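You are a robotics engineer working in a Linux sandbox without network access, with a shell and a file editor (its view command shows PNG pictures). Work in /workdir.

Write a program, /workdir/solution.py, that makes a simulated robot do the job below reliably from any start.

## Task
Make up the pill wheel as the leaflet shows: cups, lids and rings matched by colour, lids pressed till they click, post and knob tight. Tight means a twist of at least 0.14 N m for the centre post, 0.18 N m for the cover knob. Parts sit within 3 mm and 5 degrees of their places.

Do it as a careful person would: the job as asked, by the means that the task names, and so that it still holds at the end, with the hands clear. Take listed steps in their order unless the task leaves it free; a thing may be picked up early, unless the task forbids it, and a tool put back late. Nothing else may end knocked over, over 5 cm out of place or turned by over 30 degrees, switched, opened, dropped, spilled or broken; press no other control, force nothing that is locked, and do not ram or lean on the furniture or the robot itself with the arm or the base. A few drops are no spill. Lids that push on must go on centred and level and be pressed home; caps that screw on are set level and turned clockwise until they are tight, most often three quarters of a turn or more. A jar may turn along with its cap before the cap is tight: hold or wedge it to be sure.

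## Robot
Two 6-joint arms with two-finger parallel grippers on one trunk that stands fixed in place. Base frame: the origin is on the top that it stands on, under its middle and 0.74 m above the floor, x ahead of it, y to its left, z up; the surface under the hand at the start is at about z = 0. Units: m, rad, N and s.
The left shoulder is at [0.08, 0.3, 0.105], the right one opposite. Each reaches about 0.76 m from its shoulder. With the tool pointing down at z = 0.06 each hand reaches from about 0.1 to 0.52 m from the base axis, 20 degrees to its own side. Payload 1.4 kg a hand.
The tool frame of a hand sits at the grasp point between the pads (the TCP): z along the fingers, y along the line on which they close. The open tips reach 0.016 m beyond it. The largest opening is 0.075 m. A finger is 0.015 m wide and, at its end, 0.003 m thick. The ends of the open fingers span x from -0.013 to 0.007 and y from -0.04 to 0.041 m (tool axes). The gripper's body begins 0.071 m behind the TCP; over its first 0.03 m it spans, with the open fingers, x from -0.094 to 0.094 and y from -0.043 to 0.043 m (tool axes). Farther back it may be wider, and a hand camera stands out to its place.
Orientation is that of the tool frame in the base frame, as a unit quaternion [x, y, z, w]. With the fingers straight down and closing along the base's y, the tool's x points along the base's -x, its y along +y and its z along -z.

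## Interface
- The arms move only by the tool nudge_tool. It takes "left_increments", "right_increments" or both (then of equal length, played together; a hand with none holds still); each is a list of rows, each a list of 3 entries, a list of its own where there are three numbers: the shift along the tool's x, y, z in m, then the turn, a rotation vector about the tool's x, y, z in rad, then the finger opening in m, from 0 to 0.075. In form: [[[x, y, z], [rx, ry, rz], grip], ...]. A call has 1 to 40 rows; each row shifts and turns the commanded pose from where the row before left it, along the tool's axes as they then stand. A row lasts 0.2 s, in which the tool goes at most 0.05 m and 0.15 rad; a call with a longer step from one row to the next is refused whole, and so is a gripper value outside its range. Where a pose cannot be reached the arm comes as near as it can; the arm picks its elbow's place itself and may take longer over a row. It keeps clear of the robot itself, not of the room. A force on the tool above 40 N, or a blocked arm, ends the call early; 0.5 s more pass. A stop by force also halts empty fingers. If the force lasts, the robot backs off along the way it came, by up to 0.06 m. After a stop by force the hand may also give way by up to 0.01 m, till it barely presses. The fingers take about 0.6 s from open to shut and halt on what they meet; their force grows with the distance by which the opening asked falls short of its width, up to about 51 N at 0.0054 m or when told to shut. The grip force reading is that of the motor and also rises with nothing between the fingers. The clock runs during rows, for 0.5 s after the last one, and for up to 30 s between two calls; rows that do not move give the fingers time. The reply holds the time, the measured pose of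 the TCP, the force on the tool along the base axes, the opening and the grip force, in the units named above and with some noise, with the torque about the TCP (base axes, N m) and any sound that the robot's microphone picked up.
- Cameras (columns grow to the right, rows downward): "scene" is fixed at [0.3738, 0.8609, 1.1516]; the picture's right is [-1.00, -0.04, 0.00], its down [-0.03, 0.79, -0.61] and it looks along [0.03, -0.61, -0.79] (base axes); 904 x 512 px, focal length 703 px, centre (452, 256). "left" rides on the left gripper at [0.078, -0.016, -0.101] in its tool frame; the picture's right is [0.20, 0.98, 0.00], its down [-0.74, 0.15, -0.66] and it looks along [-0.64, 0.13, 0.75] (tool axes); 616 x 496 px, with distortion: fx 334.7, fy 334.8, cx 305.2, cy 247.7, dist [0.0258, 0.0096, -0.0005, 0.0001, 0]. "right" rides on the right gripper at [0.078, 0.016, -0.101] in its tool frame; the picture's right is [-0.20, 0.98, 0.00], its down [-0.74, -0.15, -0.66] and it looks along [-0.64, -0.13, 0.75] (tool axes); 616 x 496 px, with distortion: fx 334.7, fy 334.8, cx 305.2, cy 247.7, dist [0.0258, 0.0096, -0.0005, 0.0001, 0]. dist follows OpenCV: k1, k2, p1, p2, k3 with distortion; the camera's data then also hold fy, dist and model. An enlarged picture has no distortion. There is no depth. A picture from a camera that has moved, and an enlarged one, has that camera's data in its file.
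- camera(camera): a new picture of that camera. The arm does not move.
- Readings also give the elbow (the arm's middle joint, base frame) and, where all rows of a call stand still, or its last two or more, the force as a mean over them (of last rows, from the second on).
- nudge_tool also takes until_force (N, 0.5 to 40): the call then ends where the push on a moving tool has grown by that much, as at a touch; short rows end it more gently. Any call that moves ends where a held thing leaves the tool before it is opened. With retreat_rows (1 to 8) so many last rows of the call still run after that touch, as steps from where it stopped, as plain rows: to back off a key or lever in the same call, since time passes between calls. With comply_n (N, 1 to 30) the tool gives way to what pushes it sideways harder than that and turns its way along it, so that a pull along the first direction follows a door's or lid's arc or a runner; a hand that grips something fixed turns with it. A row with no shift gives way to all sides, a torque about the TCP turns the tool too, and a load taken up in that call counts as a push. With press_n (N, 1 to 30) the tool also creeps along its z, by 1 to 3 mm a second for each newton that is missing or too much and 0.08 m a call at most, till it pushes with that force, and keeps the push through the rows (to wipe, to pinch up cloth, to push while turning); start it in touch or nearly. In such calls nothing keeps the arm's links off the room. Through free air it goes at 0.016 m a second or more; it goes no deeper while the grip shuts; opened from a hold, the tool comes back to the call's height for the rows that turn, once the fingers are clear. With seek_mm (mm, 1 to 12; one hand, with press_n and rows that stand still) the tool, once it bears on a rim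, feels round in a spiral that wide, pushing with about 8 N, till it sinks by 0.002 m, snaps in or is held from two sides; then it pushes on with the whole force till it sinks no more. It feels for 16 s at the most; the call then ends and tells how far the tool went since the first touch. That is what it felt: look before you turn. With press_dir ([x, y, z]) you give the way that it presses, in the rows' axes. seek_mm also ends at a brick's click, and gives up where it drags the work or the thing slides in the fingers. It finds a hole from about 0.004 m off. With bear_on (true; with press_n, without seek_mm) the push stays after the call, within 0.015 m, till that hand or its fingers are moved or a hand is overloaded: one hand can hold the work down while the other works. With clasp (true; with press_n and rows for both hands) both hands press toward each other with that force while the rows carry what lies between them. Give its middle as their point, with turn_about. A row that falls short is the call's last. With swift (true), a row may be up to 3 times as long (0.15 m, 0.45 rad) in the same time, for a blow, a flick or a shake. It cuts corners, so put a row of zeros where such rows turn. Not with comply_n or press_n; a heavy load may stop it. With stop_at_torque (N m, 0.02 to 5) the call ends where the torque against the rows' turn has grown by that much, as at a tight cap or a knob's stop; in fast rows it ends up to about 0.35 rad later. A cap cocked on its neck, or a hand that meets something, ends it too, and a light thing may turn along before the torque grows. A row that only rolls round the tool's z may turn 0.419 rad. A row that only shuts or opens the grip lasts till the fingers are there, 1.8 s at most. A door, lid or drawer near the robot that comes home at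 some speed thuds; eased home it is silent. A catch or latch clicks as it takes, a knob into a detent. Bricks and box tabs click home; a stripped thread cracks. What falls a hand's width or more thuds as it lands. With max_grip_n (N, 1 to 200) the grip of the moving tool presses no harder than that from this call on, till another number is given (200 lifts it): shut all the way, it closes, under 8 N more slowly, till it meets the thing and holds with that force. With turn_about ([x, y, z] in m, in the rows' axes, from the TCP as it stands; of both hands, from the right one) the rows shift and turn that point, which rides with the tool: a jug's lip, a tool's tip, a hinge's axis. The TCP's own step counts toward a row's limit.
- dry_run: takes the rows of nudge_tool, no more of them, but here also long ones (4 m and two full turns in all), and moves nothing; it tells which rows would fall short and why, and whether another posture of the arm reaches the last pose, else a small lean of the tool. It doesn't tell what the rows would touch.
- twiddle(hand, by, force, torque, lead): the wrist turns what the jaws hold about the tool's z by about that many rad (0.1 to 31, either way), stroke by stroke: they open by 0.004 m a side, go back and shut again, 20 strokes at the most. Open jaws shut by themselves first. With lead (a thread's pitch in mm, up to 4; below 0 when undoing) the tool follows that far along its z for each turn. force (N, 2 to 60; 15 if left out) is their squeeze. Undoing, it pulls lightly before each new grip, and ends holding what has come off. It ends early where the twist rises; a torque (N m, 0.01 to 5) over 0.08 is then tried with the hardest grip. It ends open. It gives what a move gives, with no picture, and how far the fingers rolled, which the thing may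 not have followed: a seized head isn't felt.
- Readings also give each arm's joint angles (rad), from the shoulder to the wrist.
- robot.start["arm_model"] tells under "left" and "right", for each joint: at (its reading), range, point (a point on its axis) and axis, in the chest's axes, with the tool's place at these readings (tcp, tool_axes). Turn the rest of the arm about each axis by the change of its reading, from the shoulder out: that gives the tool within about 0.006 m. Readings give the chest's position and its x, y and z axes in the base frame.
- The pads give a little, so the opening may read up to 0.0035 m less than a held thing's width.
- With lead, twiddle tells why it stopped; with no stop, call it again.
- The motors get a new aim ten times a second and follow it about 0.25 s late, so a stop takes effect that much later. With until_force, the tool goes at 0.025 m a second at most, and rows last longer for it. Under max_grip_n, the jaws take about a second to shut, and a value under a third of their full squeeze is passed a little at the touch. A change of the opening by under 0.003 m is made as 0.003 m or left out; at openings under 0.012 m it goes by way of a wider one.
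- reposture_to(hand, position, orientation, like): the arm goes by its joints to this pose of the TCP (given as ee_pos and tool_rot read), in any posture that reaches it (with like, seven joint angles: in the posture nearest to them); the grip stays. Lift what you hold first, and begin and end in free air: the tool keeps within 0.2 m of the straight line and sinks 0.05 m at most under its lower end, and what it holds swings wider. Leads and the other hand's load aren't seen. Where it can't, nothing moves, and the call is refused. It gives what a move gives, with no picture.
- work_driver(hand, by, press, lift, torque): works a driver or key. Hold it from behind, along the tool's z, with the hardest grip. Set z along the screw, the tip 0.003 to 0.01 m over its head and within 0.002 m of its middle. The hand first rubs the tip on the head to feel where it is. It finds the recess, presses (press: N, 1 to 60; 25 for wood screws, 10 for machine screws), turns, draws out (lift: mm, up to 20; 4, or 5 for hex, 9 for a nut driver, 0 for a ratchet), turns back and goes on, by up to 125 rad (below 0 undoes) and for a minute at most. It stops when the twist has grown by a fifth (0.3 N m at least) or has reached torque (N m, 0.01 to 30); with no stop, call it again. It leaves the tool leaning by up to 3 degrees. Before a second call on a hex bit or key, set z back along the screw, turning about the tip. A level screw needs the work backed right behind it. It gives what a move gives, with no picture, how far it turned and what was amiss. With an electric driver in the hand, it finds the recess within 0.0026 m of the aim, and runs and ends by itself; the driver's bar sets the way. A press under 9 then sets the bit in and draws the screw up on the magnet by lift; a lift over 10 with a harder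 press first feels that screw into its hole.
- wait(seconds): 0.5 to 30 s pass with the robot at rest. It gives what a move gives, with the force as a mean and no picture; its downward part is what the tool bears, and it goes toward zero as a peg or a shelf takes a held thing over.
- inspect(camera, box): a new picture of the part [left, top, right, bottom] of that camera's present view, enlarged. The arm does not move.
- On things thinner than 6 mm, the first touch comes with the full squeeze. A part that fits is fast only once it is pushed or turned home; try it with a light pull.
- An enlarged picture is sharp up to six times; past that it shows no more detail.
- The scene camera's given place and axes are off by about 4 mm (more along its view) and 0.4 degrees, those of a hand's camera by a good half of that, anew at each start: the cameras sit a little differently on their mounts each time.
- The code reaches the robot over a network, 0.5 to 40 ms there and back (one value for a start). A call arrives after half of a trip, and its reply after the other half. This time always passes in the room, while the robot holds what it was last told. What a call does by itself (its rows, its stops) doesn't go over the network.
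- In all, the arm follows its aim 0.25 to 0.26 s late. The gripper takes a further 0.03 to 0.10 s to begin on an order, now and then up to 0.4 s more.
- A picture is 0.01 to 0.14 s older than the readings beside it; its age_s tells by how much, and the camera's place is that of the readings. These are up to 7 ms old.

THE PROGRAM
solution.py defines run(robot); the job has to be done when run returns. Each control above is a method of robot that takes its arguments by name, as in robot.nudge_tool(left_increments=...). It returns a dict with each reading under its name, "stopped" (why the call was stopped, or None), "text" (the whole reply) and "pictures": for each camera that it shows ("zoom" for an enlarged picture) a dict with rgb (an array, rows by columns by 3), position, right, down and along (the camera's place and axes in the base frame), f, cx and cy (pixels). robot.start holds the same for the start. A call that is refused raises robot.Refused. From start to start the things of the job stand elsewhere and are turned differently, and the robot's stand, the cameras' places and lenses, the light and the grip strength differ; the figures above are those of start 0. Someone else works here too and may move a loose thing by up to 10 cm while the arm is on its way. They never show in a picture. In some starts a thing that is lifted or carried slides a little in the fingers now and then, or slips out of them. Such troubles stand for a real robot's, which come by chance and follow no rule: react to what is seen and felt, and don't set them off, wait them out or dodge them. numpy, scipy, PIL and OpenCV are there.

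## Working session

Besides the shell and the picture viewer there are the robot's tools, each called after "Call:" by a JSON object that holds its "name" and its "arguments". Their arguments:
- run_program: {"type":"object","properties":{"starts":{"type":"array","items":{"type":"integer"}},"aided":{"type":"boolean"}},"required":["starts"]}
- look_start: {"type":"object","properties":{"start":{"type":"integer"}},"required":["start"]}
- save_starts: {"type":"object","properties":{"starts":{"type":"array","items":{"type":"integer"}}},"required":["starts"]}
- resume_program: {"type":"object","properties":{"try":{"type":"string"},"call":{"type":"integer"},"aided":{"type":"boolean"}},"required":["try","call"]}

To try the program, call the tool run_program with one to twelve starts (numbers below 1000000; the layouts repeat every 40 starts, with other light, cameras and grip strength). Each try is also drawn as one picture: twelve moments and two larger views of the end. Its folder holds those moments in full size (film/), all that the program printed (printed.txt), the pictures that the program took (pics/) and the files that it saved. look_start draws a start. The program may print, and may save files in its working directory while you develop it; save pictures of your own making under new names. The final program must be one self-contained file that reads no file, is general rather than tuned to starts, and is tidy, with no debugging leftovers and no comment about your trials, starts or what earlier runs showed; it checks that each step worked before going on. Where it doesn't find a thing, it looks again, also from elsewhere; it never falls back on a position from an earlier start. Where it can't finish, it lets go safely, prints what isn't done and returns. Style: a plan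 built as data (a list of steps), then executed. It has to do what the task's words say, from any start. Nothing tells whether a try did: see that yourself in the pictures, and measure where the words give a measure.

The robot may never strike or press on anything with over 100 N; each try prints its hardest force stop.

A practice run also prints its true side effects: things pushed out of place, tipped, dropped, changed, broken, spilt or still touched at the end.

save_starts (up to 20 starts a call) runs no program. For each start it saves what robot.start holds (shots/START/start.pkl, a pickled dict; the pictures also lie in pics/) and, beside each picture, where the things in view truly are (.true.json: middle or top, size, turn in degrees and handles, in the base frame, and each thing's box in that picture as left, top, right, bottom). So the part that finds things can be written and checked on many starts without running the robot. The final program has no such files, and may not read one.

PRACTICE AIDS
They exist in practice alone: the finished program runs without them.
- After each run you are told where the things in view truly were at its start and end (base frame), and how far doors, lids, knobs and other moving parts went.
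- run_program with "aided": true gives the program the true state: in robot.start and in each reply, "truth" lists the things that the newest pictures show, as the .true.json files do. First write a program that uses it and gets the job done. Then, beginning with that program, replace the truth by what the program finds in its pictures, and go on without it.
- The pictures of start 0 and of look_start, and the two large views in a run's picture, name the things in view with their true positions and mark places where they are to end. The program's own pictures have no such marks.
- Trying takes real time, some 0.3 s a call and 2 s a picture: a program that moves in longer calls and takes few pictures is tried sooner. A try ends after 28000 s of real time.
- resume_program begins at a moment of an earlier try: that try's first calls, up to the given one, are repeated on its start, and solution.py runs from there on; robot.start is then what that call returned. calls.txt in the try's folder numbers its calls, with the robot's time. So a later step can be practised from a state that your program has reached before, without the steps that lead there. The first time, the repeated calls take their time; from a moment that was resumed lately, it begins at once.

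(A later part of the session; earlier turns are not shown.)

```bash
cd /workdir && cat src/e_survey.py src/f_sight.py
```

```text
# ---------------------------------------------------------------- finding things

CELL = 0.004
GRID = np.stack(np.meshgrid(np.arange(-0.2, 0.92, CELL), np.arange(-0.56, 0.8, CELL), [0.0], indexing="ij"), -1)[:, :, 0]
RANGE_ERROR = {"cup": 0.014, "lid": 0.008, "knob": 0.03, "post": 0.035, "cover": 0.015}  # of a distance told by size


def page_points(across, upward):
    return np.array([[-rise * np.sin(PAGE_LEAN), side, rise * np.cos(PAGE_LEAN)] for side in across for rise in upward])


def in_plain_sight(table, view, leaflet=True):
    """A mask of the picture without the arms and the leaflet."""
    balls = np.vstack([part for arm in table.arms for part in arm_balls(arm, arm.pose, arm.gap)]
                      + [[*arm.root[:2], height, 0.04] for arm in table.arms for height in (0.02, 0.06)])
    free = 1 - view.covered(balls[balls[:, 3] > 0.015] * [1, 1, 1, 1.2])
    if leaflet and table.leaflet is not None:
        page = table.leaflet @ page_points(np.linspace(-0.51, 0.51, 9) * PAGE_WIDTH, np.linspace(0, PAGE_HEIGHT, 7))
        ahead = [point for point in page if view.scale(point) < view.focal[0] / 0.04]
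        if len(ahead) > 2:
            cv2.fillConvexPoly(free, cv2.convexHull(view.project(ahead).astype(np.int32)), 0)
    return free


def from_above(view, image, height):
    """The picture, laid out on the table's grid at that height."""
    return sample(image, view.project(GRID + UP * height))


def disc(radius):
    cells = np.arange(-int(radius / CELL), int(radius / CELL) + 1) * CELL
    return (np.hypot(*np.meshgrid(cells, cells)) <= radius).astype(np.float32)


def mean_round(image, radius):
    return cv2.filter2D(image, -1, disc(radius) / disc(radius).sum(), borderType=cv2.BORDER_CONSTANT)


def find_leaflet(table, view):
    """Fits the leaning page to the paper white in the picture."""
    free = in_plain_sight(table, view, leaflet=False)
    paper = cv2.GaussianBlur(view.mask("paper") * free, (0, 0), 1.5)
    across, upward = np.linspace(-0.5, 0.5, 15) * (PAGE_WIDTH - 0.016), np.linspace(0.008, PAGE_HEIGHT - 0.008, 9)
    page = page_points(across, upward)
    border = np.vstack([page_points(across, (-0.012, PAGE_HEIGHT + 0.012)), page_points(np.array([-0.5, 0.5]) * (PAGE_WIDTH + 0.024), upward)])

    def share(points, poses):
        cos, sin = np.cos(poses[:, 2:]), np.sin(poses[:, 2:])
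        x, y, z = points.T
        pixels = view.project(np.stack([poses[:, :1] + cos * x - sin * y, poses[:, 1:2] + sin * x + cos * y, z + 0 * cos], -1))
        return sample(paper, pixels).sum(1) / (sample(free, pixels).sum(1) + 0.15 * len(points))

    poses = np.array(list(itertools.product(np.arange(0.15, 0.9, 0.04), np.arange(-0.5, 0.55, 0.05), np.pi + np.arange(-1.4, 1.5, 0.2))))
    around = np.array(list(itertools.product((-1, 0, 1), repeat=3))) * [0.02, 0.025, 0.1]
    poses = poses[np.argsort(share(border, poses) - 2 * share(page, poses))[:60]]
    for shrink in (1.0, 1.0, 0.5, 0.5, 0.25, 0.25, 0.12, 0.12):
        trials = (poses[:, None] + shrink * around).reshape(-1, 3)
        scores = (share(page, trials) - share(border, trials)).reshape(len(poses), -1)
        poses += shrink * around[scores.argmax(1)]
    x, y, yaw = poses[scores.max(1).argmax()]
    if scores.max() > 0.3:
        table.leaflet = standing([x, y, 0.0], yaw)


def find_wheel(table, eye, view):
    """Looks for the seven colours in their circle; tells whether they were found."""
    free = in_plain_sight(table, view)
    paints = [paint for paint, _ in wheel_solids(table)[:len(COLOURS)]]
    maps = [np.minimum(mean_round(from_above(view, view.mask(paint) * free, RING[1][1]), 0.026), 0.12) for paint in paints]
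    deck = mean_round(from_above(view, view.mask("paper") * free, DECK), DISC[0][0])
    options = []
    for yaw in np.radians(np.arange(0, 360, 6)):
        offsets = [np.round(turn(UP * yaw) @ ring_place(colour) / CELL).astype(int)[:2] for colour in COLOURS]
        votes = 0.6 * deck + sum(np.roll(found, -offset, (0, 1)) for found, offset in zip(maps, offsets))
        options.append((votes.max(), yaw, np.argmax(votes)))
    votes, yaw, cell = max(options)
    if votes < 0.4:
        return False
    guess = standing(GRID.reshape(-1, 3)[cell], yaw)
    close = eye.look(guess.p, 0.13)
    for slack in (0.014, 0.005):
        guess, share = fit(close, wheel_solids(table), guess, np.array([slack, slack, 0.0005]), np.array([1e-4, 1e-4, 0.15]))
    if share > 0.3:
        table.move_wheel(guess)
    return share > 0.3


def candidates(table, view, free, thing):
    """Places where the picture has a patch of the thing's colour and size that nothing else accounts for."""
    def patches(floor):
        found = from_above(view, view.mask("clear" if thing.kind == "cover" else thing.paint) * free, floor + BULK[thing.kind][0][2] / 2)
        return mean_round(found, radius) - 0.8 * mean_round(found, 2.2 * radius)

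    def within(reach, place):
        return np.linalg.norm(GRID[..., :2] - place[:2], axis=2) < reach

    radius = 0.02 if thing.kind == "post" else thing.radius
    score, floors = patches(0.0), np.zeros(GRID.shape[:2])
    taken = [(0.02, other.middle) for other in table.standing_things() if other is not thing and other.paint == thing.paint]
    taken += [(COVER_RADIUS, other.middle) for other in table.standing_things() if other is table.cover is not thing]
    taken += [(0.105, table.wheel.p)] if table.wheel is not None else []
    for reach, place in taken + [(fixture[2] + 0.01, fixture) for fixture in table.fixtures]:
        score[within(reach, place)] = 0
    if table.cover.fitted:
        roof, height = within(COVER_RADIUS, table.cover.pose.p), table.cover.pose.p[2] + COVER_ROOF
        score[roof], floors[roof] = patches(height)[roof], height
    places = []
    while score.max() > 0.3 and len(places) < 4:
        places.append(GRID.reshape(-1, 3)[np.argmax(score)] + UP * floors.flat[np.argmax(score)])
        score[within(2 * radius, places[-1])] = 0
    return places


def lying(thing, middle, yaw):
    """The pose of the thing on its side, with its axis toward yaw."""
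    axes = turn(UP * yaw) @ turn([0, np.pi / 2, 0])
    return Pose(axes, np.array([middle[0], middle[1], thing.width / 2]) - axes @ thing.points.mean(0))


def pinpoint(view, thing, guess, slack, hidden_by=()):
    """The pose of a thing that rests near the guess, and the share of its outline that is seen there."""
    pose, score = match(view, thing.paint, thing.points, guess, slack)
    sway = 1e-4 if guess.tilt < 0.4 else np.array([1e-4, 1e-4, 0.2])
    pose, share = fit(view, [(thing.paint, thing.points)], pose, 0.005, sway, hidden_by)
    middle = thing.points.mean(0)
    distance = np.linalg.norm(pose @ middle - view.pose.p)
    ray, back = (pose @ middle - view.pose.p) / distance, guess @ middle - pose @ middle
    # The distance is told by the thing's size, by the height at which it rests, and by the guess.
    shifts = (0.0, back[2] / min(ray[2], -0.05), back @ ray)
    spreads = np.array([RANGE_ERROR[thing.kind] * distance, 0.002 / ray[2], slack / 2])
    return pose.shifted(ray * np.average(shifts, weights=spreads ** -2)), share * (score > 0.3)


def stud_shown(view, pose):
    """How much a thin rod stands out where the post's stud would be."""
    rod = view.project(pose @ np.outer(np.linspace(POST_BODY + 0.008, POST_TOP - 0.002, 12), UP))
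    across = (rod[-1] - rod[0])[::-1] * [1, -1] / (np.linalg.norm(rod[-1] - rod[0]) + 1e-6) * view.scale(pose.p)
    profile = sample(view.tone, rod[:, None] + np.outer(np.linspace(-0.006, 0.006, 13), across)).mean(0)
    return np.linalg.norm(profile[4:9, None] - profile[[0, -1]], axis=2).min(1).max()


def looks_hollow(view, pose, top):
    inner = view.project(pose @ rims(((0.004, top), (0.007, top), (0.01, top))))
    rim = view.project(pose @ rims(((0.0142, top),)))
    return np.median(sample(view.val, inner)) < 0.85 * np.median(sample(view.val, rim))


def readings(view, thing, place):
    """The ways in which the patch at this place could be the thing: how well each fits, and the pose."""
    pose, share = pinpoint(view, thing, standing(place), 0.03 if thing.kind == "cover" else 0.018)
    if thing.kind in ("cup", "lid"):
        hollow = looks_hollow(view, pose, SHAPES[thing.kind][-1][1])
        return [(share - 0.25 * (hollow != (thing.kind == "cup")), pose)]
    if thing.kind != "post":
        return [(share, pose)]
    found = [(share, pose)]
    for yaw in np.radians(np.arange(0, 180, 22.5)):
        pose, share = pinpoint(view, thing, lying(thing, place, yaw), 0.018)
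        found += [(share, pose), (share, lying(thing, pose @ thing.points.mean(0), bearing(-pose.R[:, 2])))]
    return sorted(((share - 0.3 + 2 * min(stud_shown(view, pose), 0.15), pose) for share, pose in found), key=lambda pair: -pair[0])


def survey(table, eye):
    """Takes a picture and finds in it what is missing, or no longer where it was."""
    view = eye.look()
    if table.wheel is None:
        find_wheel(table, eye, view)
    free = in_plain_sight(table, view)
    loose = [thing for thing in table.things if not thing.fitted and all(arm.load is not thing for arm in table.arms)]
    for thing in loose:
        places = candidates(table, view, free, thing)
        if thing.pose is not None:
            if any(span(place, thing.middle) < thing.radius + 0.004 for place in places) and thing is not table.cover:
                continue
            places = [place for place in places if 0.02 < span(place, thing.middle) < 0.14]
        for place in places:
            close = eye.look(place + thing.points.mean(0), 0.06 if thing is table.cover else 0.05)
            alike = [other for other in table.things if other.paint == thing.paint]
            (score, pose), seen = max(((readings(close, other, place)[0], other) for other in alike), key=lambda pair: pair[0][0])
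            if score > (0.7 if seen.kind in ("cup", "lid") else 0.55) and seen in loose:
                seen.pose = pose
                table.ground.append(pose.p[:2].tolist())
                if seen is thing:
                    break


# ---------------------------------------------------------------- the hands' cameras

def fingertip(side, gap):
    """The last 16 mm of a finger, in the tool's axes."""
    corners = np.array([(6.2, 0.3, 16), (6.2, 3.1, 16), (-4.8, 0.3, 16), (-4.8, 3.1, 16),
                        (6.2, 0.8, 0), (6.2, 6.5, 0), (-20.5, 0.8, 0), (-20.5, 3.6, 0)]) / 1000
    return (corners + [0, gap / 2, 0]) * [1, side, 1]


def wheel_solids(table):
    """The coloured parts of the wheel as far as it is made up. They look pale through the cover."""
    solids = [(colour, rims(RING, ring_place(colour))) for colour in COLOURS]
    solids += [(thing.paint, thing.points + table.seat(thing))
               for thing in table.things if thing.fitted and thing.kind in ("cup", "lid")]
    veiled = table.cover.fitted or any(arm.load is table.cover for arm in table.arms)
    return [("pale " + paint if veiled else paint, points) for paint, points in solids]


def look_alikes(table, view, thing):
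    """Outlines of the parts of the wheel that lie under the thing and have its colour."""
    top = (thing.points + table.seat(thing))[:, 2].max()
    return [silhouette(view, table.wheel, points)[1] for paint, points in wheel_solids(table)
            if paint == thing.paint and points[:, 2].max() < top - 0.001]


def landmarks(table):
    """Loose things of bright colour whose places are known."""
    return [thing for thing in table.standing_things() if thing.kind in ("cup", "lid") and thing.upright and not thing.fitted]


def swivel_to_landmarks(view, table):
    """Turns the camera's pose till the colours in the picture lie on the landmarks."""
    marks = [(thing.paint, thing.middle) for thing in landmarks(table)]
    if table.wheel is not None:
        marks += [(colour, table.wheel @ (ring_place(colour) + UP * DECK)) for colour in COLOURS]
    reach, votes = 60, 0.0
    for paint, place in marks:
        if view.shows(place):
            blurred = cv2.GaussianBlur(view.mask(paint), (0, 0), min(40.0, 0.014 * view.scale(place)))
            padded = cv2.copyMakeBorder(blurred, *[reach] * 4, cv2.BORDER_CONSTANT, value=0)
            votes = votes + cv2.getRectSubPix(padded, (2 * reach + 1,) * 2, tuple(view.project(place) + reach))
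    if np.max(votes) > 0:
        down, right = (np.array(np.unravel_index(np.argmax(votes), votes.shape)) - reach) / view.focal[::-1]
        view.pose = view.pose @ Pose(turn([0.9 * down, -0.9 * right, 0]), np.zeros(3))


def sightings(view, table):
    """Landmarks in the picture: place on the table, place in the camera's axes, and the worth of that distance."""
    swivel_to_landmarks(view, table)
    found = []
    if table.wheel is not None and view.shows(table.wheel.p):
        pose, share = fit(view, wheel_solids(table), table.wheel, 0.012, 0.06)
        if share > 0.5:
            found += [(table.wheel @ spot, pose @ spot, 1.0) for spot in (ring_place(colour) + UP * DECK for colour in COLOURS)]
    for thing in landmarks(table):
        if view.shows(thing.middle, 0.025) and view.scale(thing.middle) > 900:
            guess, score = match(view, thing.paint, thing.points, thing.pose, 0.02)
            pose, share = fit(view, [(thing.paint, thing.points)], guess, 0.006, 1e-4)
            if score > 0.6 and share > 0.7:
                found.append((thing.middle, pose @ thing.points.mean(0), 0.25))
    return [(place, view.pose.inverse() @ seen, worth) for place, seen, worth in found]


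def mount_offset(arm, view):
    """Where the open fingertips show in the picture, against where they should."""
    guess = view.pose @ arm.lens(arm.errors).inverse()
    pose, share = fit(view, [("dark", fingertip(side, arm.opening)) for side in (-1, 1)], guess, 0.004, 1e-4)
    return (guess.inverse() @ pose).p if share > 0.5 else None


def solve_errors(arm, records):
    def misses(errors):
        parts = [errors / ERROR_SPREAD]
        for reading, places, seen, worth in records:
            miss = (arm.true_pose(reading, errors) @ arm.lens(errors)).inverse() @ places - seen
            rays = seen / np.linalg.norm(seen, axis=1, keepdims=True)
            miss -= rays * (miss * rays).sum(1, keepdims=True) * (1 - worth[:, None])
            parts.append(miss.ravel() / 0.0012)
        return np.concatenate(parts)

    solution = least_squares(misses, arm.errors, loss="soft_l1", x_scale=ERROR_SPREAD, max_nfev=25)
    arm.errors = solution.x
    return float(np.median(np.abs(solution.fun[len(ERROR_SPREAD):]))) * 0.0012


def vantage(table, arm, place, pitch, lean, roll, distances=(0.115, 0.15)):
    """A pose from which the hand's camera has the place well in view, or None."""
    room = Room(table, arm)
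    swing = bearing(place - arm.root)
    for back, short in itertools.product(distances, (0.0, 0.04, -0.04, 0.08)):
        axes = wrist_axes(swing, pitch, lean, roll) @ FINGERS_DOWN
        pose = Pose(axes, place - short * heading(swing) - axes @ [-0.015, 0, back])
        if arm.reserve(pose) > 0.05 and room.at(pose, WIDE_OPEN) > 0.035 and passable(table, arm, pose):
            return pose
    return None


def calibrate(table, arm, centre):
    """Looks at the landmarks round the centre from several sides, and finds what the readings are off by."""
    postures = [(0.1, 0, 0), (0.1, 0, -0.8), (0.15, 0, -1.6), (0.15, 0.45, -1.5), (0.65, 0, 0), (0.15, -0.45, 1.5),
                (0.15, 0, 1.6), (0.1, 0, 0.8), (0.35, 0.3, 0.3), (0.35, -0.3, -0.3)]
    records, scatter = [], 1.0
    arm.jaws(WIDE_OPEN)
    offsets = []
    for posture in postures:
        pose = vantage(table, arm, centre, *posture)
        if pose is None:
            continue
        travel(table, arm, pose)
        view = arm.look()
        offset = mount_offset(arm, view)
        if offset is not None:
            offsets.append(arm.mount_shift - offset)
            arm.mount_shift = np.median(offsets, axis=0)
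        found = sightings(view, table)
        if found:
            records.append((arm.reading, *(np.array(column) for column in zip(*found))))
            scatter = solve_errors(arm, records)
    if len(records) < 3 or scatter > 0.002 or not offsets:
        raise Trouble(f"the {arm.side} arm could not be calibrated")
    arm.calibrated = True


def lookouts(table, place, rolls, distances):
    """Arms and poses from which a hand's camera sees the place."""
    for arm in sorted(table.arms, key=lambda arm: span(arm.root, place) - 0.15 * arm.sign):
        for roll in rolls if arm.calibrated else ():
            poses = (vantage(table, arm, place, pitch, 0.0, roll, distances) for pitch in (0.0, 0.3, 0.55, 0.8))
            pose = next((pose for pose in poses if pose is not None), None)
            if pose is not None:
                yield arm, pose


def search(table, found, near):
    """Looks round until found() holds: with the scene camera, then with the hands' cameras from place to place."""
    survey(table, table.scene)
    if found():
        return True
    for arm in table.arms:
        park(table, arm)
    survey(table, table.scene)
    places = [np.array([x, y, 0.0]) for x in (0.08, 0.23, 0.42, 0.62) for y in (-0.3, -0.08, 0.13, 0.34, 0.55)]
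    for place in [near * [1, 1, 0]] + sorted(places, key=lambda place: span(place, near)):
        for arm, pose in itertools.islice(lookouts(table, place, (0.0, 0.8, -0.8), (0.16, 0.2, 0.25)), 2):
            if found():
                return True
            travel(table, arm, pose)
            survey(table, arm)
    return found()


def examine_post(table):
    """Looks at the post from near by until it is plain whether it stands, or which way it lies."""
    post = table.post
    for arm, pose in lookouts(table, post.middle, (0.0, 0.8, -0.8), (0.11, 0.15)):
        travel(table, arm, pose)
        found = readings(arm.look(post.middle, 0.055), post, post.middle * [1, 1, 0])
        score, best = found[0]
        if score > 0.5 and all(score - other > 0.08 for other, rival in found if rival.R[:, 2] @ best.R[:, 2] < 0.5):
            post.pose = best
            return
        if score < 0.3:
            break
    table.lose(post)
    raise Trouble("the post is not where it was")


def track_wheel(table, arm):
    """Finds the wheel anew in the hand's picture, near where it was; tells whether that worked."""
    view = arm.look()
    hidden = [] if arm.load is None else [silhouette(view, arm.pose @ arm.hold, arm.load.points)[1]]
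    level = standing(table.wheel.p, bearing(table.wheel.R[:, 0]))
    pose, share = fit(view, wheel_solids(table), level, 0.008, np.array([0.008, 0.008, 0.08]), hidden)
    if share > 0.35:
        table.move_wheel(pose)
    return share > 0.35


def refind_wheel(table, arm):
    """Finds the wheel after it has been moved."""
    if not any(find_wheel(table, eye, eye.look()) for eye in (arm, table.scene)):
        table.lose_wheel()
        raise Trouble("the wheel is not where it was")
```

```bash
cd /workdir && cat src/g_hands.py
```

```text
# ---------------------------------------------------------------- taking and setting down

TIP_HEIGHTS = {"cup": 0.013, "lid": 0.003, "knob": 0.0035, "post": 0.022, "cover": 0.0455}  # over the thing's underside
SQUEEZE = {"cup": 14, "lid": 16, "knob": 22, "post": 25, "cover": 30}
PAD = np.array([0.001, 0.0, 0.010])
FINGER_ENDS = np.array([[0.007, 0.0, 0.016], [-0.005, 0.0, 0.016]])
SIGHT_LINE = np.array([-0.66, 0.0, 1.0])  # along which the hand's camera sees a held thing
LEEWAY = 0.007  # between each finger and the thing, on the way down
HOVER = 0.045
ROOMY = 0.014
YAWS = np.radians(np.arange(0, 360, 10))
PITCHES = (0.0, -0.25, 0.15, 0.3, 0.45, 0.6, 0.7, *np.arange(0.8, 1.3, 0.03))


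def grasp_pose(thing, pose, yaw, pitch, higher=0.0):
    """The tool's pose for pinching the thing across its axis; higher up and nearer the tips where reach is short."""
    axes = facing(yaw, pitch)
    if pose.tilt < 0.4:
        pinch, tips = pose.p, pose.p[2] + TIP_HEIGHTS[thing.kind] + higher
    else:
        pinch = pose @ (UP * 0.6 * BULK[thing.kind][0][2])
        tips = pinch[2] - 0.008
    place = pinch - axes @ PAD - 0.5 * higher * heading(yaw)
    return Pose(axes, np.array([place[0], place[1], tips - (FINGER_ENDS @ axes[2]).min()]))


def merit(arm, room, pose, gap, least_reserve=0.02):
    """How good a pose is to work at; None if it won't do."""
    reserve = arm.reserve(pose)
    if reserve < least_reserve:
        return None
    space = min(room.at(pose, gap), room.at(arm.nearest(above(pose, 0.025), 0.02), gap) - 0.002)
    if space < 0.003:
        return None
    return min(space, ROOMY) / ROOMY + 0.6 * min(reserve / 0.15, 1) - 0.02 * abs(arm.joints(pose)[5])


def grasps(table, arm, thing, pose, pitches, least_reserve=0.02):
    """The ways for this arm to take the thing, best first: merit and (yaw, pitch, higher)."""
    room = Room(table, arm, thing, pose)
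    along = bearing(pose.R[:, 2])
    yaws = YAWS + bearing(pose.p - arm.root) if pose.tilt < 0.4 else (along, along + np.pi)
    found = []
    for yaw, pitch in itertools.product(yaws, pitches):
        for higher in (0.0, 0.004, 0.007, 0.009) if thing.kind in ("cup", "cover") and pitch > 0.7 else (0.0,):
            tool = grasp_pose(thing, pose, yaw, pitch, higher)
            worth = merit(arm, room, tool, thing.width + 2 * LEEWAY, least_reserve)
            if worth is not None:
                worth -= sum(max(0.0, 0.6 - np.linalg.norm(turn_vector(axes.T @ tool.R))) for by, axes in thing.tried if by is arm)
                found.append((worth - 0.5 * abs(pitch) - 20 * higher, (yaw, pitch, higher)))
    return sorted(found, reverse=True)


def lower_onto(arm, thing, goal):
    """Lines the open fingers up well over the thing and brings them down round it, in corrected steps."""
    top = max(pillar[3] for pillar in thing.pillars(thing.pose)[:1 if thing.upright else None])
    clear = top + 0.012 - (goal @ FINGER_ENDS)[:, 2].min()
    for height in np.linspace(clear, 0.0, int(clear / 0.009) + 2)[:-1]:
        step = arm.nearest(above(goal, height), 0.02)
        arm.settle(step, 0.002 if height == clear else 0.003, tries=3)
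        if abs((arm.pose.inverse() @ step).p[1]) > (arm.gap - thing.width) / 2 - 0.002:
            raise Trouble(f"the hand does not line up with the {thing}")
    arm.settle(goal, 0.0012)
    if np.linalg.norm(arm.pose.p - goal.p) > 0.005:
        raise Trouble(f"the hand does not get down to the {thing}")


def seen_in_hand(arm):
    """The load's pose in the tool's axes as the camera has it, or None. It can only slide and rock between the pads."""
    thing = arm.load
    view = arm.look(arm.pose @ (arm.hold @ thing.points.mean(0)), 0.038)
    view.pose = arm.lens(arm.errors)
    pose, share = fit(view, [(thing.paint, thing.points)], arm.hold, np.array([0.003, 0.0005, 0.005]), np.array([0.005, 0.08, 0.005]))
    return pose if share > 0.5 else None


def check_hold(arm):
    """Notes how the load has slid since it was taken; tells whether it still sits well enough."""
    if not arm.grips(arm.load):
        raise Trouble(f"the {arm.load} has slipped out")
    before, now = arm.hold_as_seen, seen_in_hand(arm)
    if before is None or now is None:
        return True
    slid = now @ before.inverse()
    shift, rocked = np.linalg.norm(slid @ arm.hold.p - arm.hold.p), np.linalg.norm(turn_vector(slid.R))
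    if shift > 0.0012 or rocked > 0.03:
        arm.hold, arm.hold_as_seen = slid @ arm.hold, now
    return shift < 0.004 and rocked < 0.1


def take(table, arm, thing, way):
    """Takes the thing and lifts it a little."""
    goal, room = grasp_pose(thing, thing.pose, *way), Room(table, arm, thing, thing.pose)
    arm.gap = thing.width + 2 * LEEWAY
    if room.at(goal, arm.gap + LEEWAY) > min(ROOMY, room.at(goal, arm.gap) - 0.001):
        arm.gap += LEEWAY
    thing.tried += ((arm, goal.R),)
    travel(table, arm, above(goal, HOVER))
    view = arm.look(thing.middle, 0.045)
    pose, share = pinpoint(view, thing, thing.pose, 0.018, look_alikes(table, view, thing) if table.on_wheel(thing.middle) else ())
    if share < thing.least_share:
        table.lose(thing)
        raise Trouble(f"the {thing} is not where it was")
    thing.pose, goal = pose, grasp_pose(thing, pose, *way)
    if Room(table, arm, thing, pose, floor=-0.005).at(goal, arm.gap) < 0.0:
        raise Trouble(f"there is no room round the {thing}")
    lower_onto(arm, thing, goal)
    arm.jaws(0, max_grip_n=SQUEEZE[thing.kind])
    if not arm.grips(thing):
        raise Trouble(f"the fingers missed the {thing}")
    hold, middle = arm.pose.inverse() @ thing.pose, thing.points.mean(0)
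    arm.load, arm.hold, thing.tried = thing, hold.shifted([0, -(hold @ middle)[1], 0]), ()
    arm.hold_as_seen = seen_in_hand(arm)
    if arm.hold_as_seen is not None:
        miss = (arm.hold_as_seen @ middle - arm.hold @ middle) * [1, 0, 1]
        arm.hold = arm.hold.shifted(miss - 0.35 * miss[2] * SIGHT_LINE)
    arm.rise(0.02)


def let_go(arm, leeway):
    thing, arm.load = arm.load, None
    thing.pose = arm.pose @ arm.hold
    arm.jaws(thing.width + 2 * leeway)


def free_spots(table, thing, near):
    """Places among the known things that have room for this one, best first."""
    grid = np.array(list(itertools.product(np.arange(0.08, 0.56, 0.02), np.arange(-0.16, 0.7, 0.02))))
    edges = ConvexHull(table.ground).equations
    pillars = table.pillars(without=thing)
    space = (np.linalg.norm(grid[:, None] - pillars[:, :2], axis=2) - pillars[:, 2]).min(1) - thing.radius
    reach = np.linalg.norm(grid - table.left.root[:2], axis=1)
    elbow_room = np.min([np.linalg.norm(grid - place[:2], axis=1) for place in (table.left.root, table.right.root, MAST[0])], axis=0)
    usable = ((grid @ edges[:, :2].T + edges[:, 2]).max(1) < 0) & (space > 0.015) & (elbow_room > 0.16) & (reach < 0.46)
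    worth = 12 * np.minimum(space, 0.045) - np.linalg.norm(grid - near[:2], axis=1) - 2 * np.maximum(reach - 0.42, 0)
    return [np.append(grid[index], 0.0) for index in np.argsort(-worth) if usable[index]]


def raising_grasps(table, arm, thing, pose, least_reserve=0.02):
    """The ways to take a lying thing that let the hand stand it up."""
    ways = grasps(table, arm, thing, pose, (0.75, -0.75, 0.85, -0.85), least_reserve)
    return [(worth, way) for worth, way in ways if facing(*way[:2])[:, 2] @ pose.R[:, 2] < 0]


def handy_grasps(table, thing, pose, least):
    """The ways in which the left hand can go on with the thing from this pose with ease."""
    left = table.left
    ways = grasps(table, left, thing, pose, (0.0,), 0.12) if pose.tilt < 0.4 else raising_grasps(table, left, thing, pose, 0.08)
    return [way for worth, way in ways if worth + 0.5 * abs(way[1]) > least]


def parking(table, arm, attitude):
    """Where to set the load down, in that attitude, so that the left hand can go on with it; else where it came from."""
    thing, room = arm.load, Room(table, arm, arm.load, floor=-0.02)
    for least, spot in itertools.product((1.4, 1.0), free_spots(table, thing, thing.pose.p)):
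        options = []
        for yaw in YAWS[::2]:
            pose = standing(spot, yaw) @ attitude
            worth = merit(arm, room, pose @ arm.hold.inverse(), thing.width + 2 * LEEWAY, 0.06)
            if worth is not None and worth > least:
                options.append((worth, yaw))
        for _, yaw in sorted(options, reverse=True)[:1 if attitude.tilt < 0.4 else None]:
            pose = standing(spot, yaw) @ attitude
            if handy_grasps(table, thing, pose, least) and passable(table, arm, pose @ arm.hold.inverse(), 0.025):
                return pose
    return thing.pose


def set_down(table, arm, attitude):
    thing, place = arm.load, parking(table, arm, attitude)
    travel(table, arm, above(place @ arm.hold.inverse(), 0.025))
    check_hold(arm)
    arm.settle(arm.nearest(above(place @ arm.hold.inverse(), 0.008), 0.02), 0.002)
    arm.press(2, 0.016)
    let_go(arm, LEEWAY)
    thing.pose = Pose(place.R, np.append(thing.pose.p[:2], place.p[2]))
    arm.rise(HOVER)


def moves(table, thing):
    """Which arm may take the thing and how, best first, and the attitude to set it down in; None if it can go on the wheel."""
    def ranked(ways_of):
        found = [(worth, way, arm) for arm in table.arms if arm.calibrated for worth, way in ways_of(arm)]
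        return [(arm, way) for _, way, arm in sorted(found, key=lambda option: -option[0])]

    upright = standing([0.0, 0.0, 0.0])
    level = thing.upright and not table.on_wheel(thing.middle)
    if level:
        yield from ((table.left, way, None) for way in handy_grasps(table, thing, thing.pose, 0.95))
    if not thing.upright:
        yield from ((arm, way, upright) for arm, way in ranked(lambda arm: raising_grasps(table, arm, thing, thing.pose)))
    for arm, way in ranked(lambda arm: grasps(table, arm, thing, thing.pose, PITCHES)):
        ready = level and arm is table.left and way[1] == 0.0
        yield arm, way, None if ready else upright if thing.upright else lying(thing, (0.0, 0.0), 0.0)


def next_move(table, thing):
    """The best of the moves that the robot's own body allows."""
    barred = []
    for arm, way, attitude in moves(table, thing):
        goal = grasp_pose(thing, thing.pose, *way)
        if all(by is not arm or np.linalg.norm(turn_vector(axes.T @ goal.R)) > 0.2 for by, axes in barred):
            if passable(table, arm, goal, HOVER):
                return arm, way, attitude
            barred.append((arm, goal.R))
    raise Trouble(f"no hand can take the {thing}")


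def bring(table, thing):
    """Gets the thing into the left hand, upright and held from straight above."""
    survey(table, table.scene)
    for _ in range(4):
        if thing is table.post:
            examine_post(table)
        arm, way, attitude = next_move(table, thing)
        take(table, arm, thing, way)
        if attitude is None:
            return
        set_down(table, arm, attitude)
    raise Trouble(f"the {thing} could not be brought within reach")
```

```bash
cd /workdir && cat src/h_fit.py src/i_plan.py; cat dev/build.sh dev/trace.py dev/aid.py
```

```text
# ---------------------------------------------------------------- fitting

# Heights over the seat: where a part is lined up, where it is held up if it misses its place, and where it
# comes to rest before it is turned or pressed home.
LINE_UP = {"post": 0.05, "cup": 0.05, "lid": 0.05, "cover": 0.082, "knob": 0.04}
ENTRY = {"post": 0.011, "cup": 0.009, "lid": 0.0065, "cover": 0.026, "knob": 0.0085}
REST = {"post": 0.005, "cup": 0.0, "lid": 0.0015, "cover": 0.0, "knob": 0.0052}
FEELERS = np.array([(0.6, 0), (1.8, 0), (-0.6, 0), (0.6, 1.2), (0.6, -1.2), (0.6, 0), (3, 0), (-1.8, 0)]) / 1000
BESIDE_THE_BORE = (0.0, 0.0045)
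TIGHT = {"post": 0.14, "knob": 0.18}
RELEASE = 0.004
PRESS_LEAN = 0.23  # puts the wrist over the fingertips, so that it does not give way sideways
STROKE_START, STROKE = 1.9, 3.8


def best_yaw(table, arm, thing, pose_at, gap, drop):
    """The turn about the upright that leaves the hand most room and its joints most play."""
    room = Room(table, arm, thing)
    poses = [(pose_at(yaw), yaw) for yaw in YAWS]
    options = [(100 * min(room.at(pose, gap), 0.008) + 2 * min(arm.reserve(pose), 0.15) - 0.02 * abs(arm.joints(pose)[5]), yaw)
               for pose, yaw in poses if arm.reserve(pose) > 0.02 and room.at(pose, gap) > 0]
    for _, yaw in sorted(options, reverse=True):
        if passable(table, arm, pose_at(yaw), drop):
            return yaw
    raise Trouble(f"the hand cannot reach the place for the {thing}")


def height_on_axis(table, thing):
    """How far over its seat the left hand's camera sees a part; None if it doesn't see it centred there."""
    arm = table.left
    swivel = turn(UP * np.copysign(0.7, -arm.joints(arm.pose)[5]))
    for attempt in range(3):
        if attempt:
            travel(table, arm, Pose(swivel @ arm.pose.R, arm.pose.p))
        if track_wheel(table, arm):
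            seat = standing(table.wheel @ table.seat(thing))
            view = arm.look(seat @ thing.points.mean(0), 0.04)
            pose, share = fit(view, [(thing.paint, thing.points)], seat, np.array([0.0006, 0.0006, 0.006]), 1e-4,
                              look_alikes(table, view, thing))
            if share > thing.least_share and span(pose.p, seat.p) < 0.0025:
                return pose.p[2] - seat.p[2]
    return None


def sits(table, thing):
    height = height_on_axis(table, thing)
    return height is not None and height < REST[thing.kind] + 0.003


def over_seat(table, height, yaw, aside=(0.0, 0.0)):
    """The left tool's pose that holds its load that high over the seat, and aside along the tool's x and y."""
    arm = table.left
    pose = standing(table.wheel @ (table.seat(arm.load) + UP * height), yaw) @ arm.hold.inverse()
    return pose.shifted(pose.R[:, :2] @ aside)


def line_up(table, thing):
    """Carries the part over its seat; returns its turn there."""
    arm = table.left
    for _ in range(3):
        yaw = best_yaw(table, arm, thing, lambda yaw: over_seat(table, REST[thing.kind], yaw), thing.width + 2 * RELEASE,
                       LINE_UP[thing.kind])
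        travel(table, arm, over_seat(table, LINE_UP[thing.kind], yaw))
        if not check_hold(arm):
            raise Trouble(f"the {thing} has slid in the fingers")
        if track_wheel(table, arm):
            return yaw
        refind_wheel(table, arm)
    raise Trouble("the wheel is not in sight")


def touch(table, yaw, aside):
    """Lowers the load till it bears; returns its height over the seat there, as the camera has it."""
    arm, entry = table.left, ENTRY[table.left.load.kind]
    arm.settle(over_seat(table, entry + 0.008, yaw, aside), 0.0012, tries=3)
    if not track_wheel(table, arm):
        raise Trouble("the wheel is not where it was")
    arm.settle(over_seat(table, entry + 0.003, yaw, aside), 0.0006, tries=6)
    arm.press(3, entry + 0.004)
    track_wheel(table, arm)
    return (arm.pose @ arm.hold).p[2] - (table.wheel @ table.seat(arm.load))[2]


def set_on(table, thing):
    """Lowers the part onto its seat, a little to one side or another, until it is seen to sink in."""
    arm, entry, rest = table.left, ENTRY[thing.kind], REST[thing.kind]
    yaw = line_up(table, thing)
    if thing.kind in TIGHT:
        # These sink in by little, so a touch on top of the stud first gauges how they sit in the fingers.
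        lower = touch(table, yaw, BESIDE_THE_BORE) - entry
        arm.hold = arm.hold.shifted(lower * UP + np.clip(lower, -0.002, 0.002) * (SIGHT_LINE - UP))
        arm.rise(0.012)
    for attempt, aside in enumerate(FEELERS):
        if touch(table, yaw, aside) < rest + (0.42 + 0.025 * attempt) * (entry - rest) or arm.clicked:
            return
        arm.rise(0.012)
        if not check_hold(arm):
            break
    raise Trouble(f"the {thing} does not go into its place")


def place(table, thing):
    """Puts a part on its seat and checks that it sits there."""
    if thing.fitted:
        return
    arm = table.left
    bring(table, thing)
    arm.clicked = False
    set_on(table, thing)
    let_go(arm, RELEASE)
    thing.fitted = True
    table.move_wheel(table.wheel)
    arm.rise(0.03)
    if not arm.clicked and not sits(table, thing):
        thing.fitted = False
        raise Trouble(f"the {thing} does not sit in its place")


def press_home(table, lid):
    """Presses the lid's middle with the shut fingertips until it clicks; one that doesn't is set on anew."""
    arm = table.left

    def over_lid(height, yaw):
        axes = facing(yaw, PRESS_LEAN)
        return Pose(axes, table.wheel @ (table.seat(lid) + UP * (BULK["lid"][0][2] + height)) - axes @ FINGER_ENDS[0])

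    place(table, lid)
    arm.jaws(0, max_grip_n=10)
    yaw = best_yaw(table, arm, lid, lambda yaw: over_lid(0.0, yaw), 0.0, 0.02)
    travel(table, arm, over_lid(0.02, yaw))
    if not track_wheel(table, arm):
        refind_wheel(table, arm)
        raise Trouble("the wheel has been moved")
    arm.settle(over_lid(0.007, yaw), 0.001)
    for force in (16, 23, 30):
        arm.press(force)
        if arm.clicked:
            break
    arm.rise(0.035)
    if not arm.clicked:
        lid.fitted = False
        raise Trouble(f"the {lid} has not clicked")
    arm.jaws(lid.width + 2 * LEEWAY)
    if not sits(table, lid):
        raise Trouble(f"the {lid.paint} cup has tipped under the push")


def screw_tight(table, thing):
    """Turns the part clockwise, stroke by stroke, until two strokes in a row end at the twist that is needed."""
    arm = table.left

    def on_axis(yaw):
        return grasp_pose(thing, standing(table.wheel @ (table.seat(thing) + UP * 0.0025)), yaw, 0.0)

    def arc(by, height=None):
        """Clockwise round the wheel's axis."""
        poses = [on_axis(yaw) for yaw in bearing(-arm.pose.R[:, 0]) - np.linspace(0, by, int(abs(by) / 0.12) + 2)[1:]]
        return [pose if height is None else pose.shifted(UP * (height - pose.p[2])) for pose in poses]

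    stops = 0
    for _ in range(16):
        arm.follow(arc(arm.joints(arm.pose)[5] - STROKE_START))
        if not track_wheel(table, arm):
            raise Trouble("the wheel is not where it was")
        arm.settle(arc(0.0)[-1], 0.001, tries=3)
        arm.jaws(0, max_grip_n=45)
        if not arm.grips(thing):
            raise Trouble(f"the fingers missed the {thing}")
        stopped = arm.follow(arc(STROKE, arm.pose.p[2]), press_n=9, stop_at_torque=TIGHT[thing.kind] + 0.08)
        arm.press(1, 0.0)
        arm.jaws(thing.width + 2 * LEEWAY)
        stops = stops + 1 if stopped else 0
        if stops == 2:
            break
    arm.rise(0.03)
    if stops < 2 or (height_on_axis(table, thing) or 0.0) > 0.0025:
        raise Trouble(f"the {thing} is not tight")


# ---------------------------------------------------------------- the plan

def look_round(table, _):
    """Draws the arms in, away from the wall, swings them out of the picture, and finds what stands on the table."""
    find_leaflet(table, table.scene.look())
    for arm in table.arms:
        swing, _, *posture = to_polar(arm.root, arm.pose)
        arm.move(from_polar(arm.root, [swing, TUCKED, *posture]), 0.03)
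        go(table, arm, from_polar(arm.root, [1.6 * arm.sign, TUCKED, 0.13, 0, 0, 0]))
    find_leaflet(table, table.scene.look())
    for arm in table.arms:
        park(table, arm)
    survey(table, table.scene)


def calibrate_arm(table, arm):
    survey(table, table.scene)
    near = sorted((thing.middle for thing in landmarks(table)), key=lambda place: span(place, arm.root))[:6]
    if arm is table.left and table.wheel is not None:
        near = [table.wheel.p]
    if not near:
        raise Trouble(f"the {arm.side} arm has nothing to be calibrated on")
    calibrate(table, arm, np.median(near, axis=0))


def find_all(table, _):
    if not search(table, lambda: table.wheel is not None and not table.missing(), table.last_seen):
        raise Trouble("not found: " + ", ".join(map(str, table.missing() or ["the wheel"])))


def free_hand(table, arm):
    """Sets down what the hand still holds, opens it and lifts it."""
    thing = arm.load
    if thing is not None:
        arm.jaws(0)
        if arm.grips(thing):
            arm.rise(0.02)
            set_down(table, arm, standing([0.0, 0.0, 0.0]) if (arm.pose @ arm.hold).tilt < 0.8 else lying(thing, (0.0, 0.0), 0.0))
        else:
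            thing.pose, arm.load = arm.pose @ arm.hold, None
            table.lose(thing)
    if arm.opening < 0.04:
        arm.jaws(arm.opening + 2 * RELEASE)
    if arm.pose.p[2] < 0.11:
        arm.rise(0.11 - arm.pose.p[2])


def withdraw(table, arm):
    free_hand(table, arm)
    park(table, arm)


def recover(table):
    """After a mishap: frees the hands, and finds what has gone astray."""
    for arm in table.arms:
        free_hand(table, arm)
    if table.left.calibrated and (table.wheel is None or table.missing()):
        find_all(table, None)


def carry_out(table, plan):
    """Runs the steps in order, each up to five times; returns those that are not done."""
    for index, (action, subject, aim) in enumerate(plan):
        for attempt in range(5):
            try:
                if attempt and action is not withdraw:
                    recover(table)
                action(table, subject)
                break
            except (Trouble, table.robot.Refused) as trouble:
                print(f"{aim}: {trouble}")
        else:
            return plan[index:]
    return []


def preparation(table):
    return [(look_round, None, "look round"),
            (calibrate_arm, table.left, "calibrate the left arm"),
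            (calibrate_arm, table.right, "calibrate the right arm"),
            (find_all, None, "find the parts")]


def assembly(table):
    """The leaflet's steps. Near parts go first, which clears the way to the far ones."""
    def nearest_first(things):
        return sorted(things.values(), key=lambda thing: span(thing.pose.p, table.left.root))

    plan = [(place, table.post, "set the post on"), (screw_tight, table.post, "screw the post tight")]
    plan += [(place, cup, f"put the {cup} in its ring") for cup in nearest_first(table.cups)]
    for lid in nearest_first(table.lids):
        plan += [(place, lid, f"set the {lid} on"), (press_home, lid, f"press the {lid} home")]
    return plan + [(place, table.cover, "put the cover on"), (place, table.knob, "set the knob on"),
                   (screw_tight, table.knob, "screw the knob tight")]


def run(robot):
    table = Table(robot)
    undone = carry_out(table, preparation(table)) or carry_out(table, assembly(table))
    for arm in table.arms:
        undone += carry_out(table, [(withdraw, arm, f"take the {arm.side} hand away")])
    print("Not done: " + ", ".join(aim for _, _, aim in undone) if undone else "The pill wheel is made up.")
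#!/bin/bash
# usage: build.sh [extra dev files]
cd /workdir; cat src/*.py "$@" > solution.py; python -m py_compile solution.py
import time as _time, traceback
import builtins
_LOG=open('trace.txt','w')
def print(*a,**k):
    builtins.print(*a,file=_LOG,flush=True)
    if len(a)==1 and not str(a[0]).startswith(('[',' ')) or 'MOVED' in str(a[1:2]) or a[0]=='cpu': builtins.print(*a)
SPY=TABLE=None; HELD=set()
_tinit=Table.__init__
def _ti(self,robot):
    global TABLE
    _tinit(self,robot); TABLE=self
Table.__init__=_ti
def _stamp():
    return f"[{SPY.n:4d} {SPY.t:6.1f}s]"
class Spy:
    def __init__(s,robot): s._r=robot; s.start=robot.start; s.n=0; s.t=0; s.Refused=robot.Refused; soak(robot.start)
    def __getattr__(s,name):
        f=getattr(s._r,name)
        def call(**k):
            s.n+=1; r=f(**k)
            for t in r.get('truth',[]):
                o=TRUTH.get(t['name']); held=TABLE is not None and any(a.load is not None and tname(a.load)==t['name'] for a in TABLE.arms)
                if held: HELD.add(t['name'])
                elif t['name'] in HELD: HELD.discard(t['name'])
                elif o and t['name']!='pill wheel base' and np.linalg.norm(np.subtract(o['centre'],t['centre']))>0.02 and t['centre'][2]<0.035: print(_stamp(),'   MOVED',t['name'],o['centre'],t['centre'],o['yaw'],t['yaw'],t['tilt'])
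                elif o and t['name']=='pill wheel base' and np.linalg.norm(np.subtract(o['centre'],t['centre']))>0.02: print(_stamp(),'   MOVED',t['name'],o['centre'],t['centre'])
            soak(r); s.t=r.get('time_s',s.t)
            if r.get('stopped'): print(_stamp(),'   stopped:',r['stopped'])
            for l in r.get('text','').split('\n'):
                if not l.startswith(('left_','right_','chest','time_s','left joints','right joints','stopped')) and name not in('camera','inspect','dry_run') and l: print(_stamp(),'   ',l[:200])
            return r
        return call
def _fmt(a):
    if isinstance(a,Arm): return a.side
    if isinstance(a,Thing): return str(a)
    if isinstance(a,Pose): return f"P{a.p*1000}t{np.degrees(a.tilt):.0f}"
    if isinstance(a,(Table,Camera)) or callable(a): return ''
    if isinstance(a,tuple): return '('+' '.join(_fmt(x) for x in a)+')'
    if isinstance(a,(float,np.floating)): return f"{a:.4f}"
    return str(a)
_depth=0
def _wrap(name,after=None,quiet=False):
    f=globals()[name]
    def g(*a,**k):
        global _depth
        if not quiet: print(_stamp(),' '*_depth+name,*[x for x in map(_fmt,a) if x])
        _depth+=1
        try: r=f(*a,**k)
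        finally: _depth-=1
        if after:
            try: after(r,*a)
            except Exception as e: print(_stamp(),'trace error',name,repr(e))
        return r
    g.__name__=name; globals()[name]=g
def _off(thing):
    t=TRUTH.get(tname(thing))
    if t is None or thing.pose is None: return f"{thing}: {'None' if thing.pose is None else thing.pose.p*1000} truth {t and t['centre']}"
    c=np.array(t['centre']); mid=thing.pose@(UP*BULK[thing.kind][-1][2]/2)
    return f"{thing}: off {(mid-c)*1000} tilt {np.degrees(thing.pose.tilt):.0f}/{t['tilt']}"
def _say(*a): print(_stamp(),' '*_depth+'  ->',*a)
def _report(r,table,*a):
    w=TRUTH.get('pill wheel base')
    _say('wheel',table.wheel and (table.wheel.p*1000,round(np.degrees(bearing(table.wheel.R[:,0])))),w and (w['centre'],w['yaw']-90),'leaflet',table.leaflet and (table.leaflet.p*1000,round(np.degrees(bearing(table.leaflet.R[:,0])))))
    for t in table.things: print('      ',_off(t))
_wrap('look_round',_report); _wrap('find_all',lambda r,table,*a:(_say('missing',table.missing())))
_wrap('calibrate',lambda r,table,arm,*a:_say(arm.errors*1000,arm.mount_shift*1000))
_wrap('solve_errors',lambda r,arm,rec:_say('scatter %.2f'%(r*1000),len(rec[-1][1])),True)
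_wrap('examine_post',lambda r,table:_say(_off(table.post),np.degrees(bearing(table.post.pose.R[:,2])),TRUTH.get('centre post',{}).get('yaw')))
_wrap('take',lambda r,table,arm,th,way:_say(_off(th),'open',arm.opening,'seen',arm.hold_as_seen is not None and (arm.hold_as_seen.p-arm.hold.p)*1000))
_wrap('set_down',lambda r,table,arm,att:None)
_wrap('let_go',lambda r,arm,l:None,True)
_wrap('set_on')
_wrap('touch',lambda r,table,yaw,aside:_say('touch',table.left.load,np.array(aside)*1000,'at',table.left.pose.R.T@((table.left.pose@table.left.hold).p-table.wheel@table.seat(table.left.load))*[1000,1000,-1000]),True)
_wrap('passable',lambda r,table,arm,goal,*a:None if r else _say('barred',arm.side,goal.p*1000,round(np.degrees(bearing(-goal.R[:,0]))),round(180-np.degrees(goal.tilt))),True)
_press=Arm.press
def _p(self,force,*a):
    p=self.pose; _press(self,force,*a)
    if force>10: _say('press',force,'moved',(p.inverse()@self.pose).p*1000,'F',self.reply['left_contact_force'],'yaw',round(np.degrees(bearing(-p.R[:,0]))))
Arm.press=_p
_wrap('check_hold',lambda r,arm:None if r else _say('hold bad'),True)
_wrap('track_wheel',lambda r,table,arm:None if r else _say('track failed'),True)
_wrap('height_on_axis',lambda r,table,th:_say('height',r and round(r*1000,1),'truth',[TRUTH.get(tname(th),{}).get(k) for k in('foot_top_z','tilt')]),True)
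for _n in ('refind_wheel','search','recover','press_home','screw_tight'): _wrap(_n)
_wrap('place',lambda r,table,th:checkpoint(SPY,table,str(th).replace(' ','_')))
_pin=pinpoint
def pinpoint(view,thing,guess,slack,hidden_by=()):
    pose,share=_pin(view,thing,guess,slack,hidden_by)
    if __import__('sys')._getframe(1).f_code.co_name=='take':
        top=SHAPES[thing.kind][-1][1]
        inner=view.project(pose@rims(((0.004,top),(0.007,top),(0.01,top)))); rim=view.project(pose@rims(((0.0142,top),)))
        _say('pin',thing,'shift',(pose.p-guess.p)*1000,'share %.2f'%share,'hollow %.2f'%(np.median(sample(view.val,inner))/np.median(sample(view.val,rim))))
    return pose,share
_move=Arm.move; ERR=[]
def _m(self,goal,*a,**o):
    r=_move(self,goal,*a,**o); ERR.append(np.round((self.pose.inverse()@goal).p*1000).astype(int).tolist()); return r
Arm.move=_m
_lower=lower_onto
def lower_onto(arm,thing,goal):
    ERR.clear()
    try: _lower(arm,thing,goal)
    finally: _say('lower gap %.0f res %.2f'%((arm.gap-thing.width)*500,arm.reserve(goal)),str(ERR).replace(' ',''))
_follow=Arm.follow
def _f(self,path,**o):
    z=self.pose.p[2]; r=_follow(self,path,**o)
    if 'stop_at_torque' in o: _say('stroke z %.1f -> %.1f'%((z-TABLE.wheel.p[2])*1000,(self.pose.p[2]-TABLE.wheel.p[2])*1000),'off %.1f'%(span(self.pose.p,TABLE.wheel.p)*1000),'wheel %.1f'%np.degrees(bearing(TABLE.wheel.R[:,0])),self.reply['left_ft_torque'][2],self.reply['left_contact_force'],self.opening,r)
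    return r
Arm.follow=_f
FITS=[]; _fit=fit; _vinit=View.__init__
def _vi(self,*a):
    _vinit(self,*a); self.n=SPY.n if SPY else 0; self.g=a[1:]
View.__init__=_vi
def fit(view,solids,guess,slack,sway,hidden_by=()):
    r=_fit(view,solids,guess,slack,sway,hidden_by); fr=__import__('sys')._getframe(1); who=[]
    while fr is not None and len(who)<4:
        if fr.f_code.co_name not in('g','<genexpr>','<lambda>') and fr.f_code.co_name not in who: who.append(fr.f_code.co_name)
        fr=fr.f_back
    FITS.append(dict(n=view.n,who=who,share=float(r[1]),cam=pose_out(view.pose),gains=view.g,guess=pose_out(guess),pose=pose_out(r[0]),slack=slack,sway=sway,hidden=list(hidden_by),solids=[(p,SOL.setdefault(q.tobytes(),q)) for p,q in solids]))
    return r
SOL={}
_run=run
def run(robot):
    global SPY
    SPY=Spy(robot); t0=_time.process_time()
    try: _run(SPY)
    except Exception: traceback.print_exc(file=__import__('sys').stdout)
    pickle.dump(FITS,open('fits.pkl','wb'))
    print('cpu',round(_time.process_time()-t0),'calls',SPY.n,'time',SPY.t)
import pickle
np.set_printoptions(precision=2,suppress=True,linewidth=170)
TRUTH={}
def soak(r):
    for t in r.get('truth',[]): TRUTH[t['name']]=t
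    return r
def tname(t): return {'cup':t.paint+' pill cup','lid':t.paint+' cup lid','post':'centre post','cover':'clear cover','knob':'cover knob'}[t.kind]
def tpose(thing):
    t=TRUTH[tname(thing)]; c=np.array(t['centre'],float)
    if thing.kind=='post' and c[2]<0.02:
        a=heading(np.radians(t['yaw'])); print('post truth',t); return None
    c[2]=t['foot_top_z'][0]; return standing(c)
def truth_table(robot,table):
    soak(robot.start); soak(robot.camera(camera='scene'))
    for th in table.things:
        if tname(th) in TRUTH: th.pose=tpose(th)
    table.ground+=[th.pose.p[:2].tolist() for th in table.things if th.pose is not None]
    t=TRUTH['pill wheel base']; table.wheel=standing([*t['centre'][:2],0],np.radians(t['yaw']-90))
    table.leaflet=standing(table.wheel@np.array([-0.22,0.13,0])if False else table.wheel.p+0.23*heading(np.radians(t['yaw']+90))+0.13*heading(np.radians(t['yaw'])),np.radians(t['yaw']-90))
def show(arm,tag=''):
    r=arm.reply; h=arm.side; P=arm.pose
    extra=[l for l in r['text'].split('\n') if not l.startswith(('left_','right_','chest','time_s','left joints','right joints','stopped'))]
    print(f"{tag:14s} t={r['time_s']} p={P.p*1000} tilt={np.degrees(Pose(P.R@FINGERS_DOWN,P.p).tilt):.1f} yaw={np.degrees(bearing(-P.R[:,0])):.0f} F={r[h+'_contact_force']} T={r[h+'_ft_torque']} o={r[h+'_opening']} g={r[h+'_grip_force']}",r['stopped'] or '',extra or '')
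class Spy:
    def __init__(s,robot): s._r=robot; s.start=robot.start; s.n=0
    def __getattr__(s,name):
        f=getattr(s._r,name)
        def call(**k):
            s.n+=1; return soak(f(**k))
        return call
def pose_out(p): return None if p is None else (p.R.tolist(),p.p.tolist())
def pose_in(p): return None if p is None else Pose(np.array(p[0]),np.array(p[1]))
def checkpoint(robot,table,tag):
    st=dict(n=robot.n,ground=[list(map(float,g)) for g in table.ground],wheel=pose_out(table.wheel),leaflet=pose_out(table.leaflet),things=[(pose_out(t.pose),t.fitted) for t in table.things],
      arms=[dict(errors=a.errors.tolist(),cal=a.calibrated,gap=float(a.gap),load=None if a.load is None else table.things.index(a.load),hold=pose_out(a.hold),mount=pose_out(a.mount),shift=a.mount_shift.tolist()) for a in table.arms])
    open(f'ck_{tag}.txt','w').write(repr(st))
def restore(robot,st):
    robot.start=dict(robot.wait(seconds=0.5)); robot.start['pictures']={n:robot.camera(camera=n)['pictures'][n] for n in('scene','left','right')}
    robot.n+=st['n']
    table=Table(robot); table.wheel=pose_in(st['wheel']); table.leaflet=pose_in(st['leaflet'])
    for t,(p,f) in zip(table.things,st['things']): t.pose=pose_in(p); t.fitted=f
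    table.ground=st.get('ground') or table.ground+[th.pose.p[:2].tolist() for th in table.things if th.pose is not None]
    for a,d in zip(table.arms,st['arms']):
        a.errors=np.array(d['errors']); a.calibrated=d['cal']; a.gap=d['gap']; a.load=None if d['load'] is None else table.things[d['load']]; a.hold=pose_in(d['hold']); a.mount=pose_in(d['mount']); a.mount_shift=np.array(d['shift'])
    return table
def tshow(*names):
    for n in names:
        t=TRUTH.get(n); print('   truth',n,t and (t['centre'],t['yaw'],t['tilt'],t['foot_top_z'],{k:v for k,v in t.items() if k not in('name','centre','size','yaw','tilt','foot_top_z','box')}))
```

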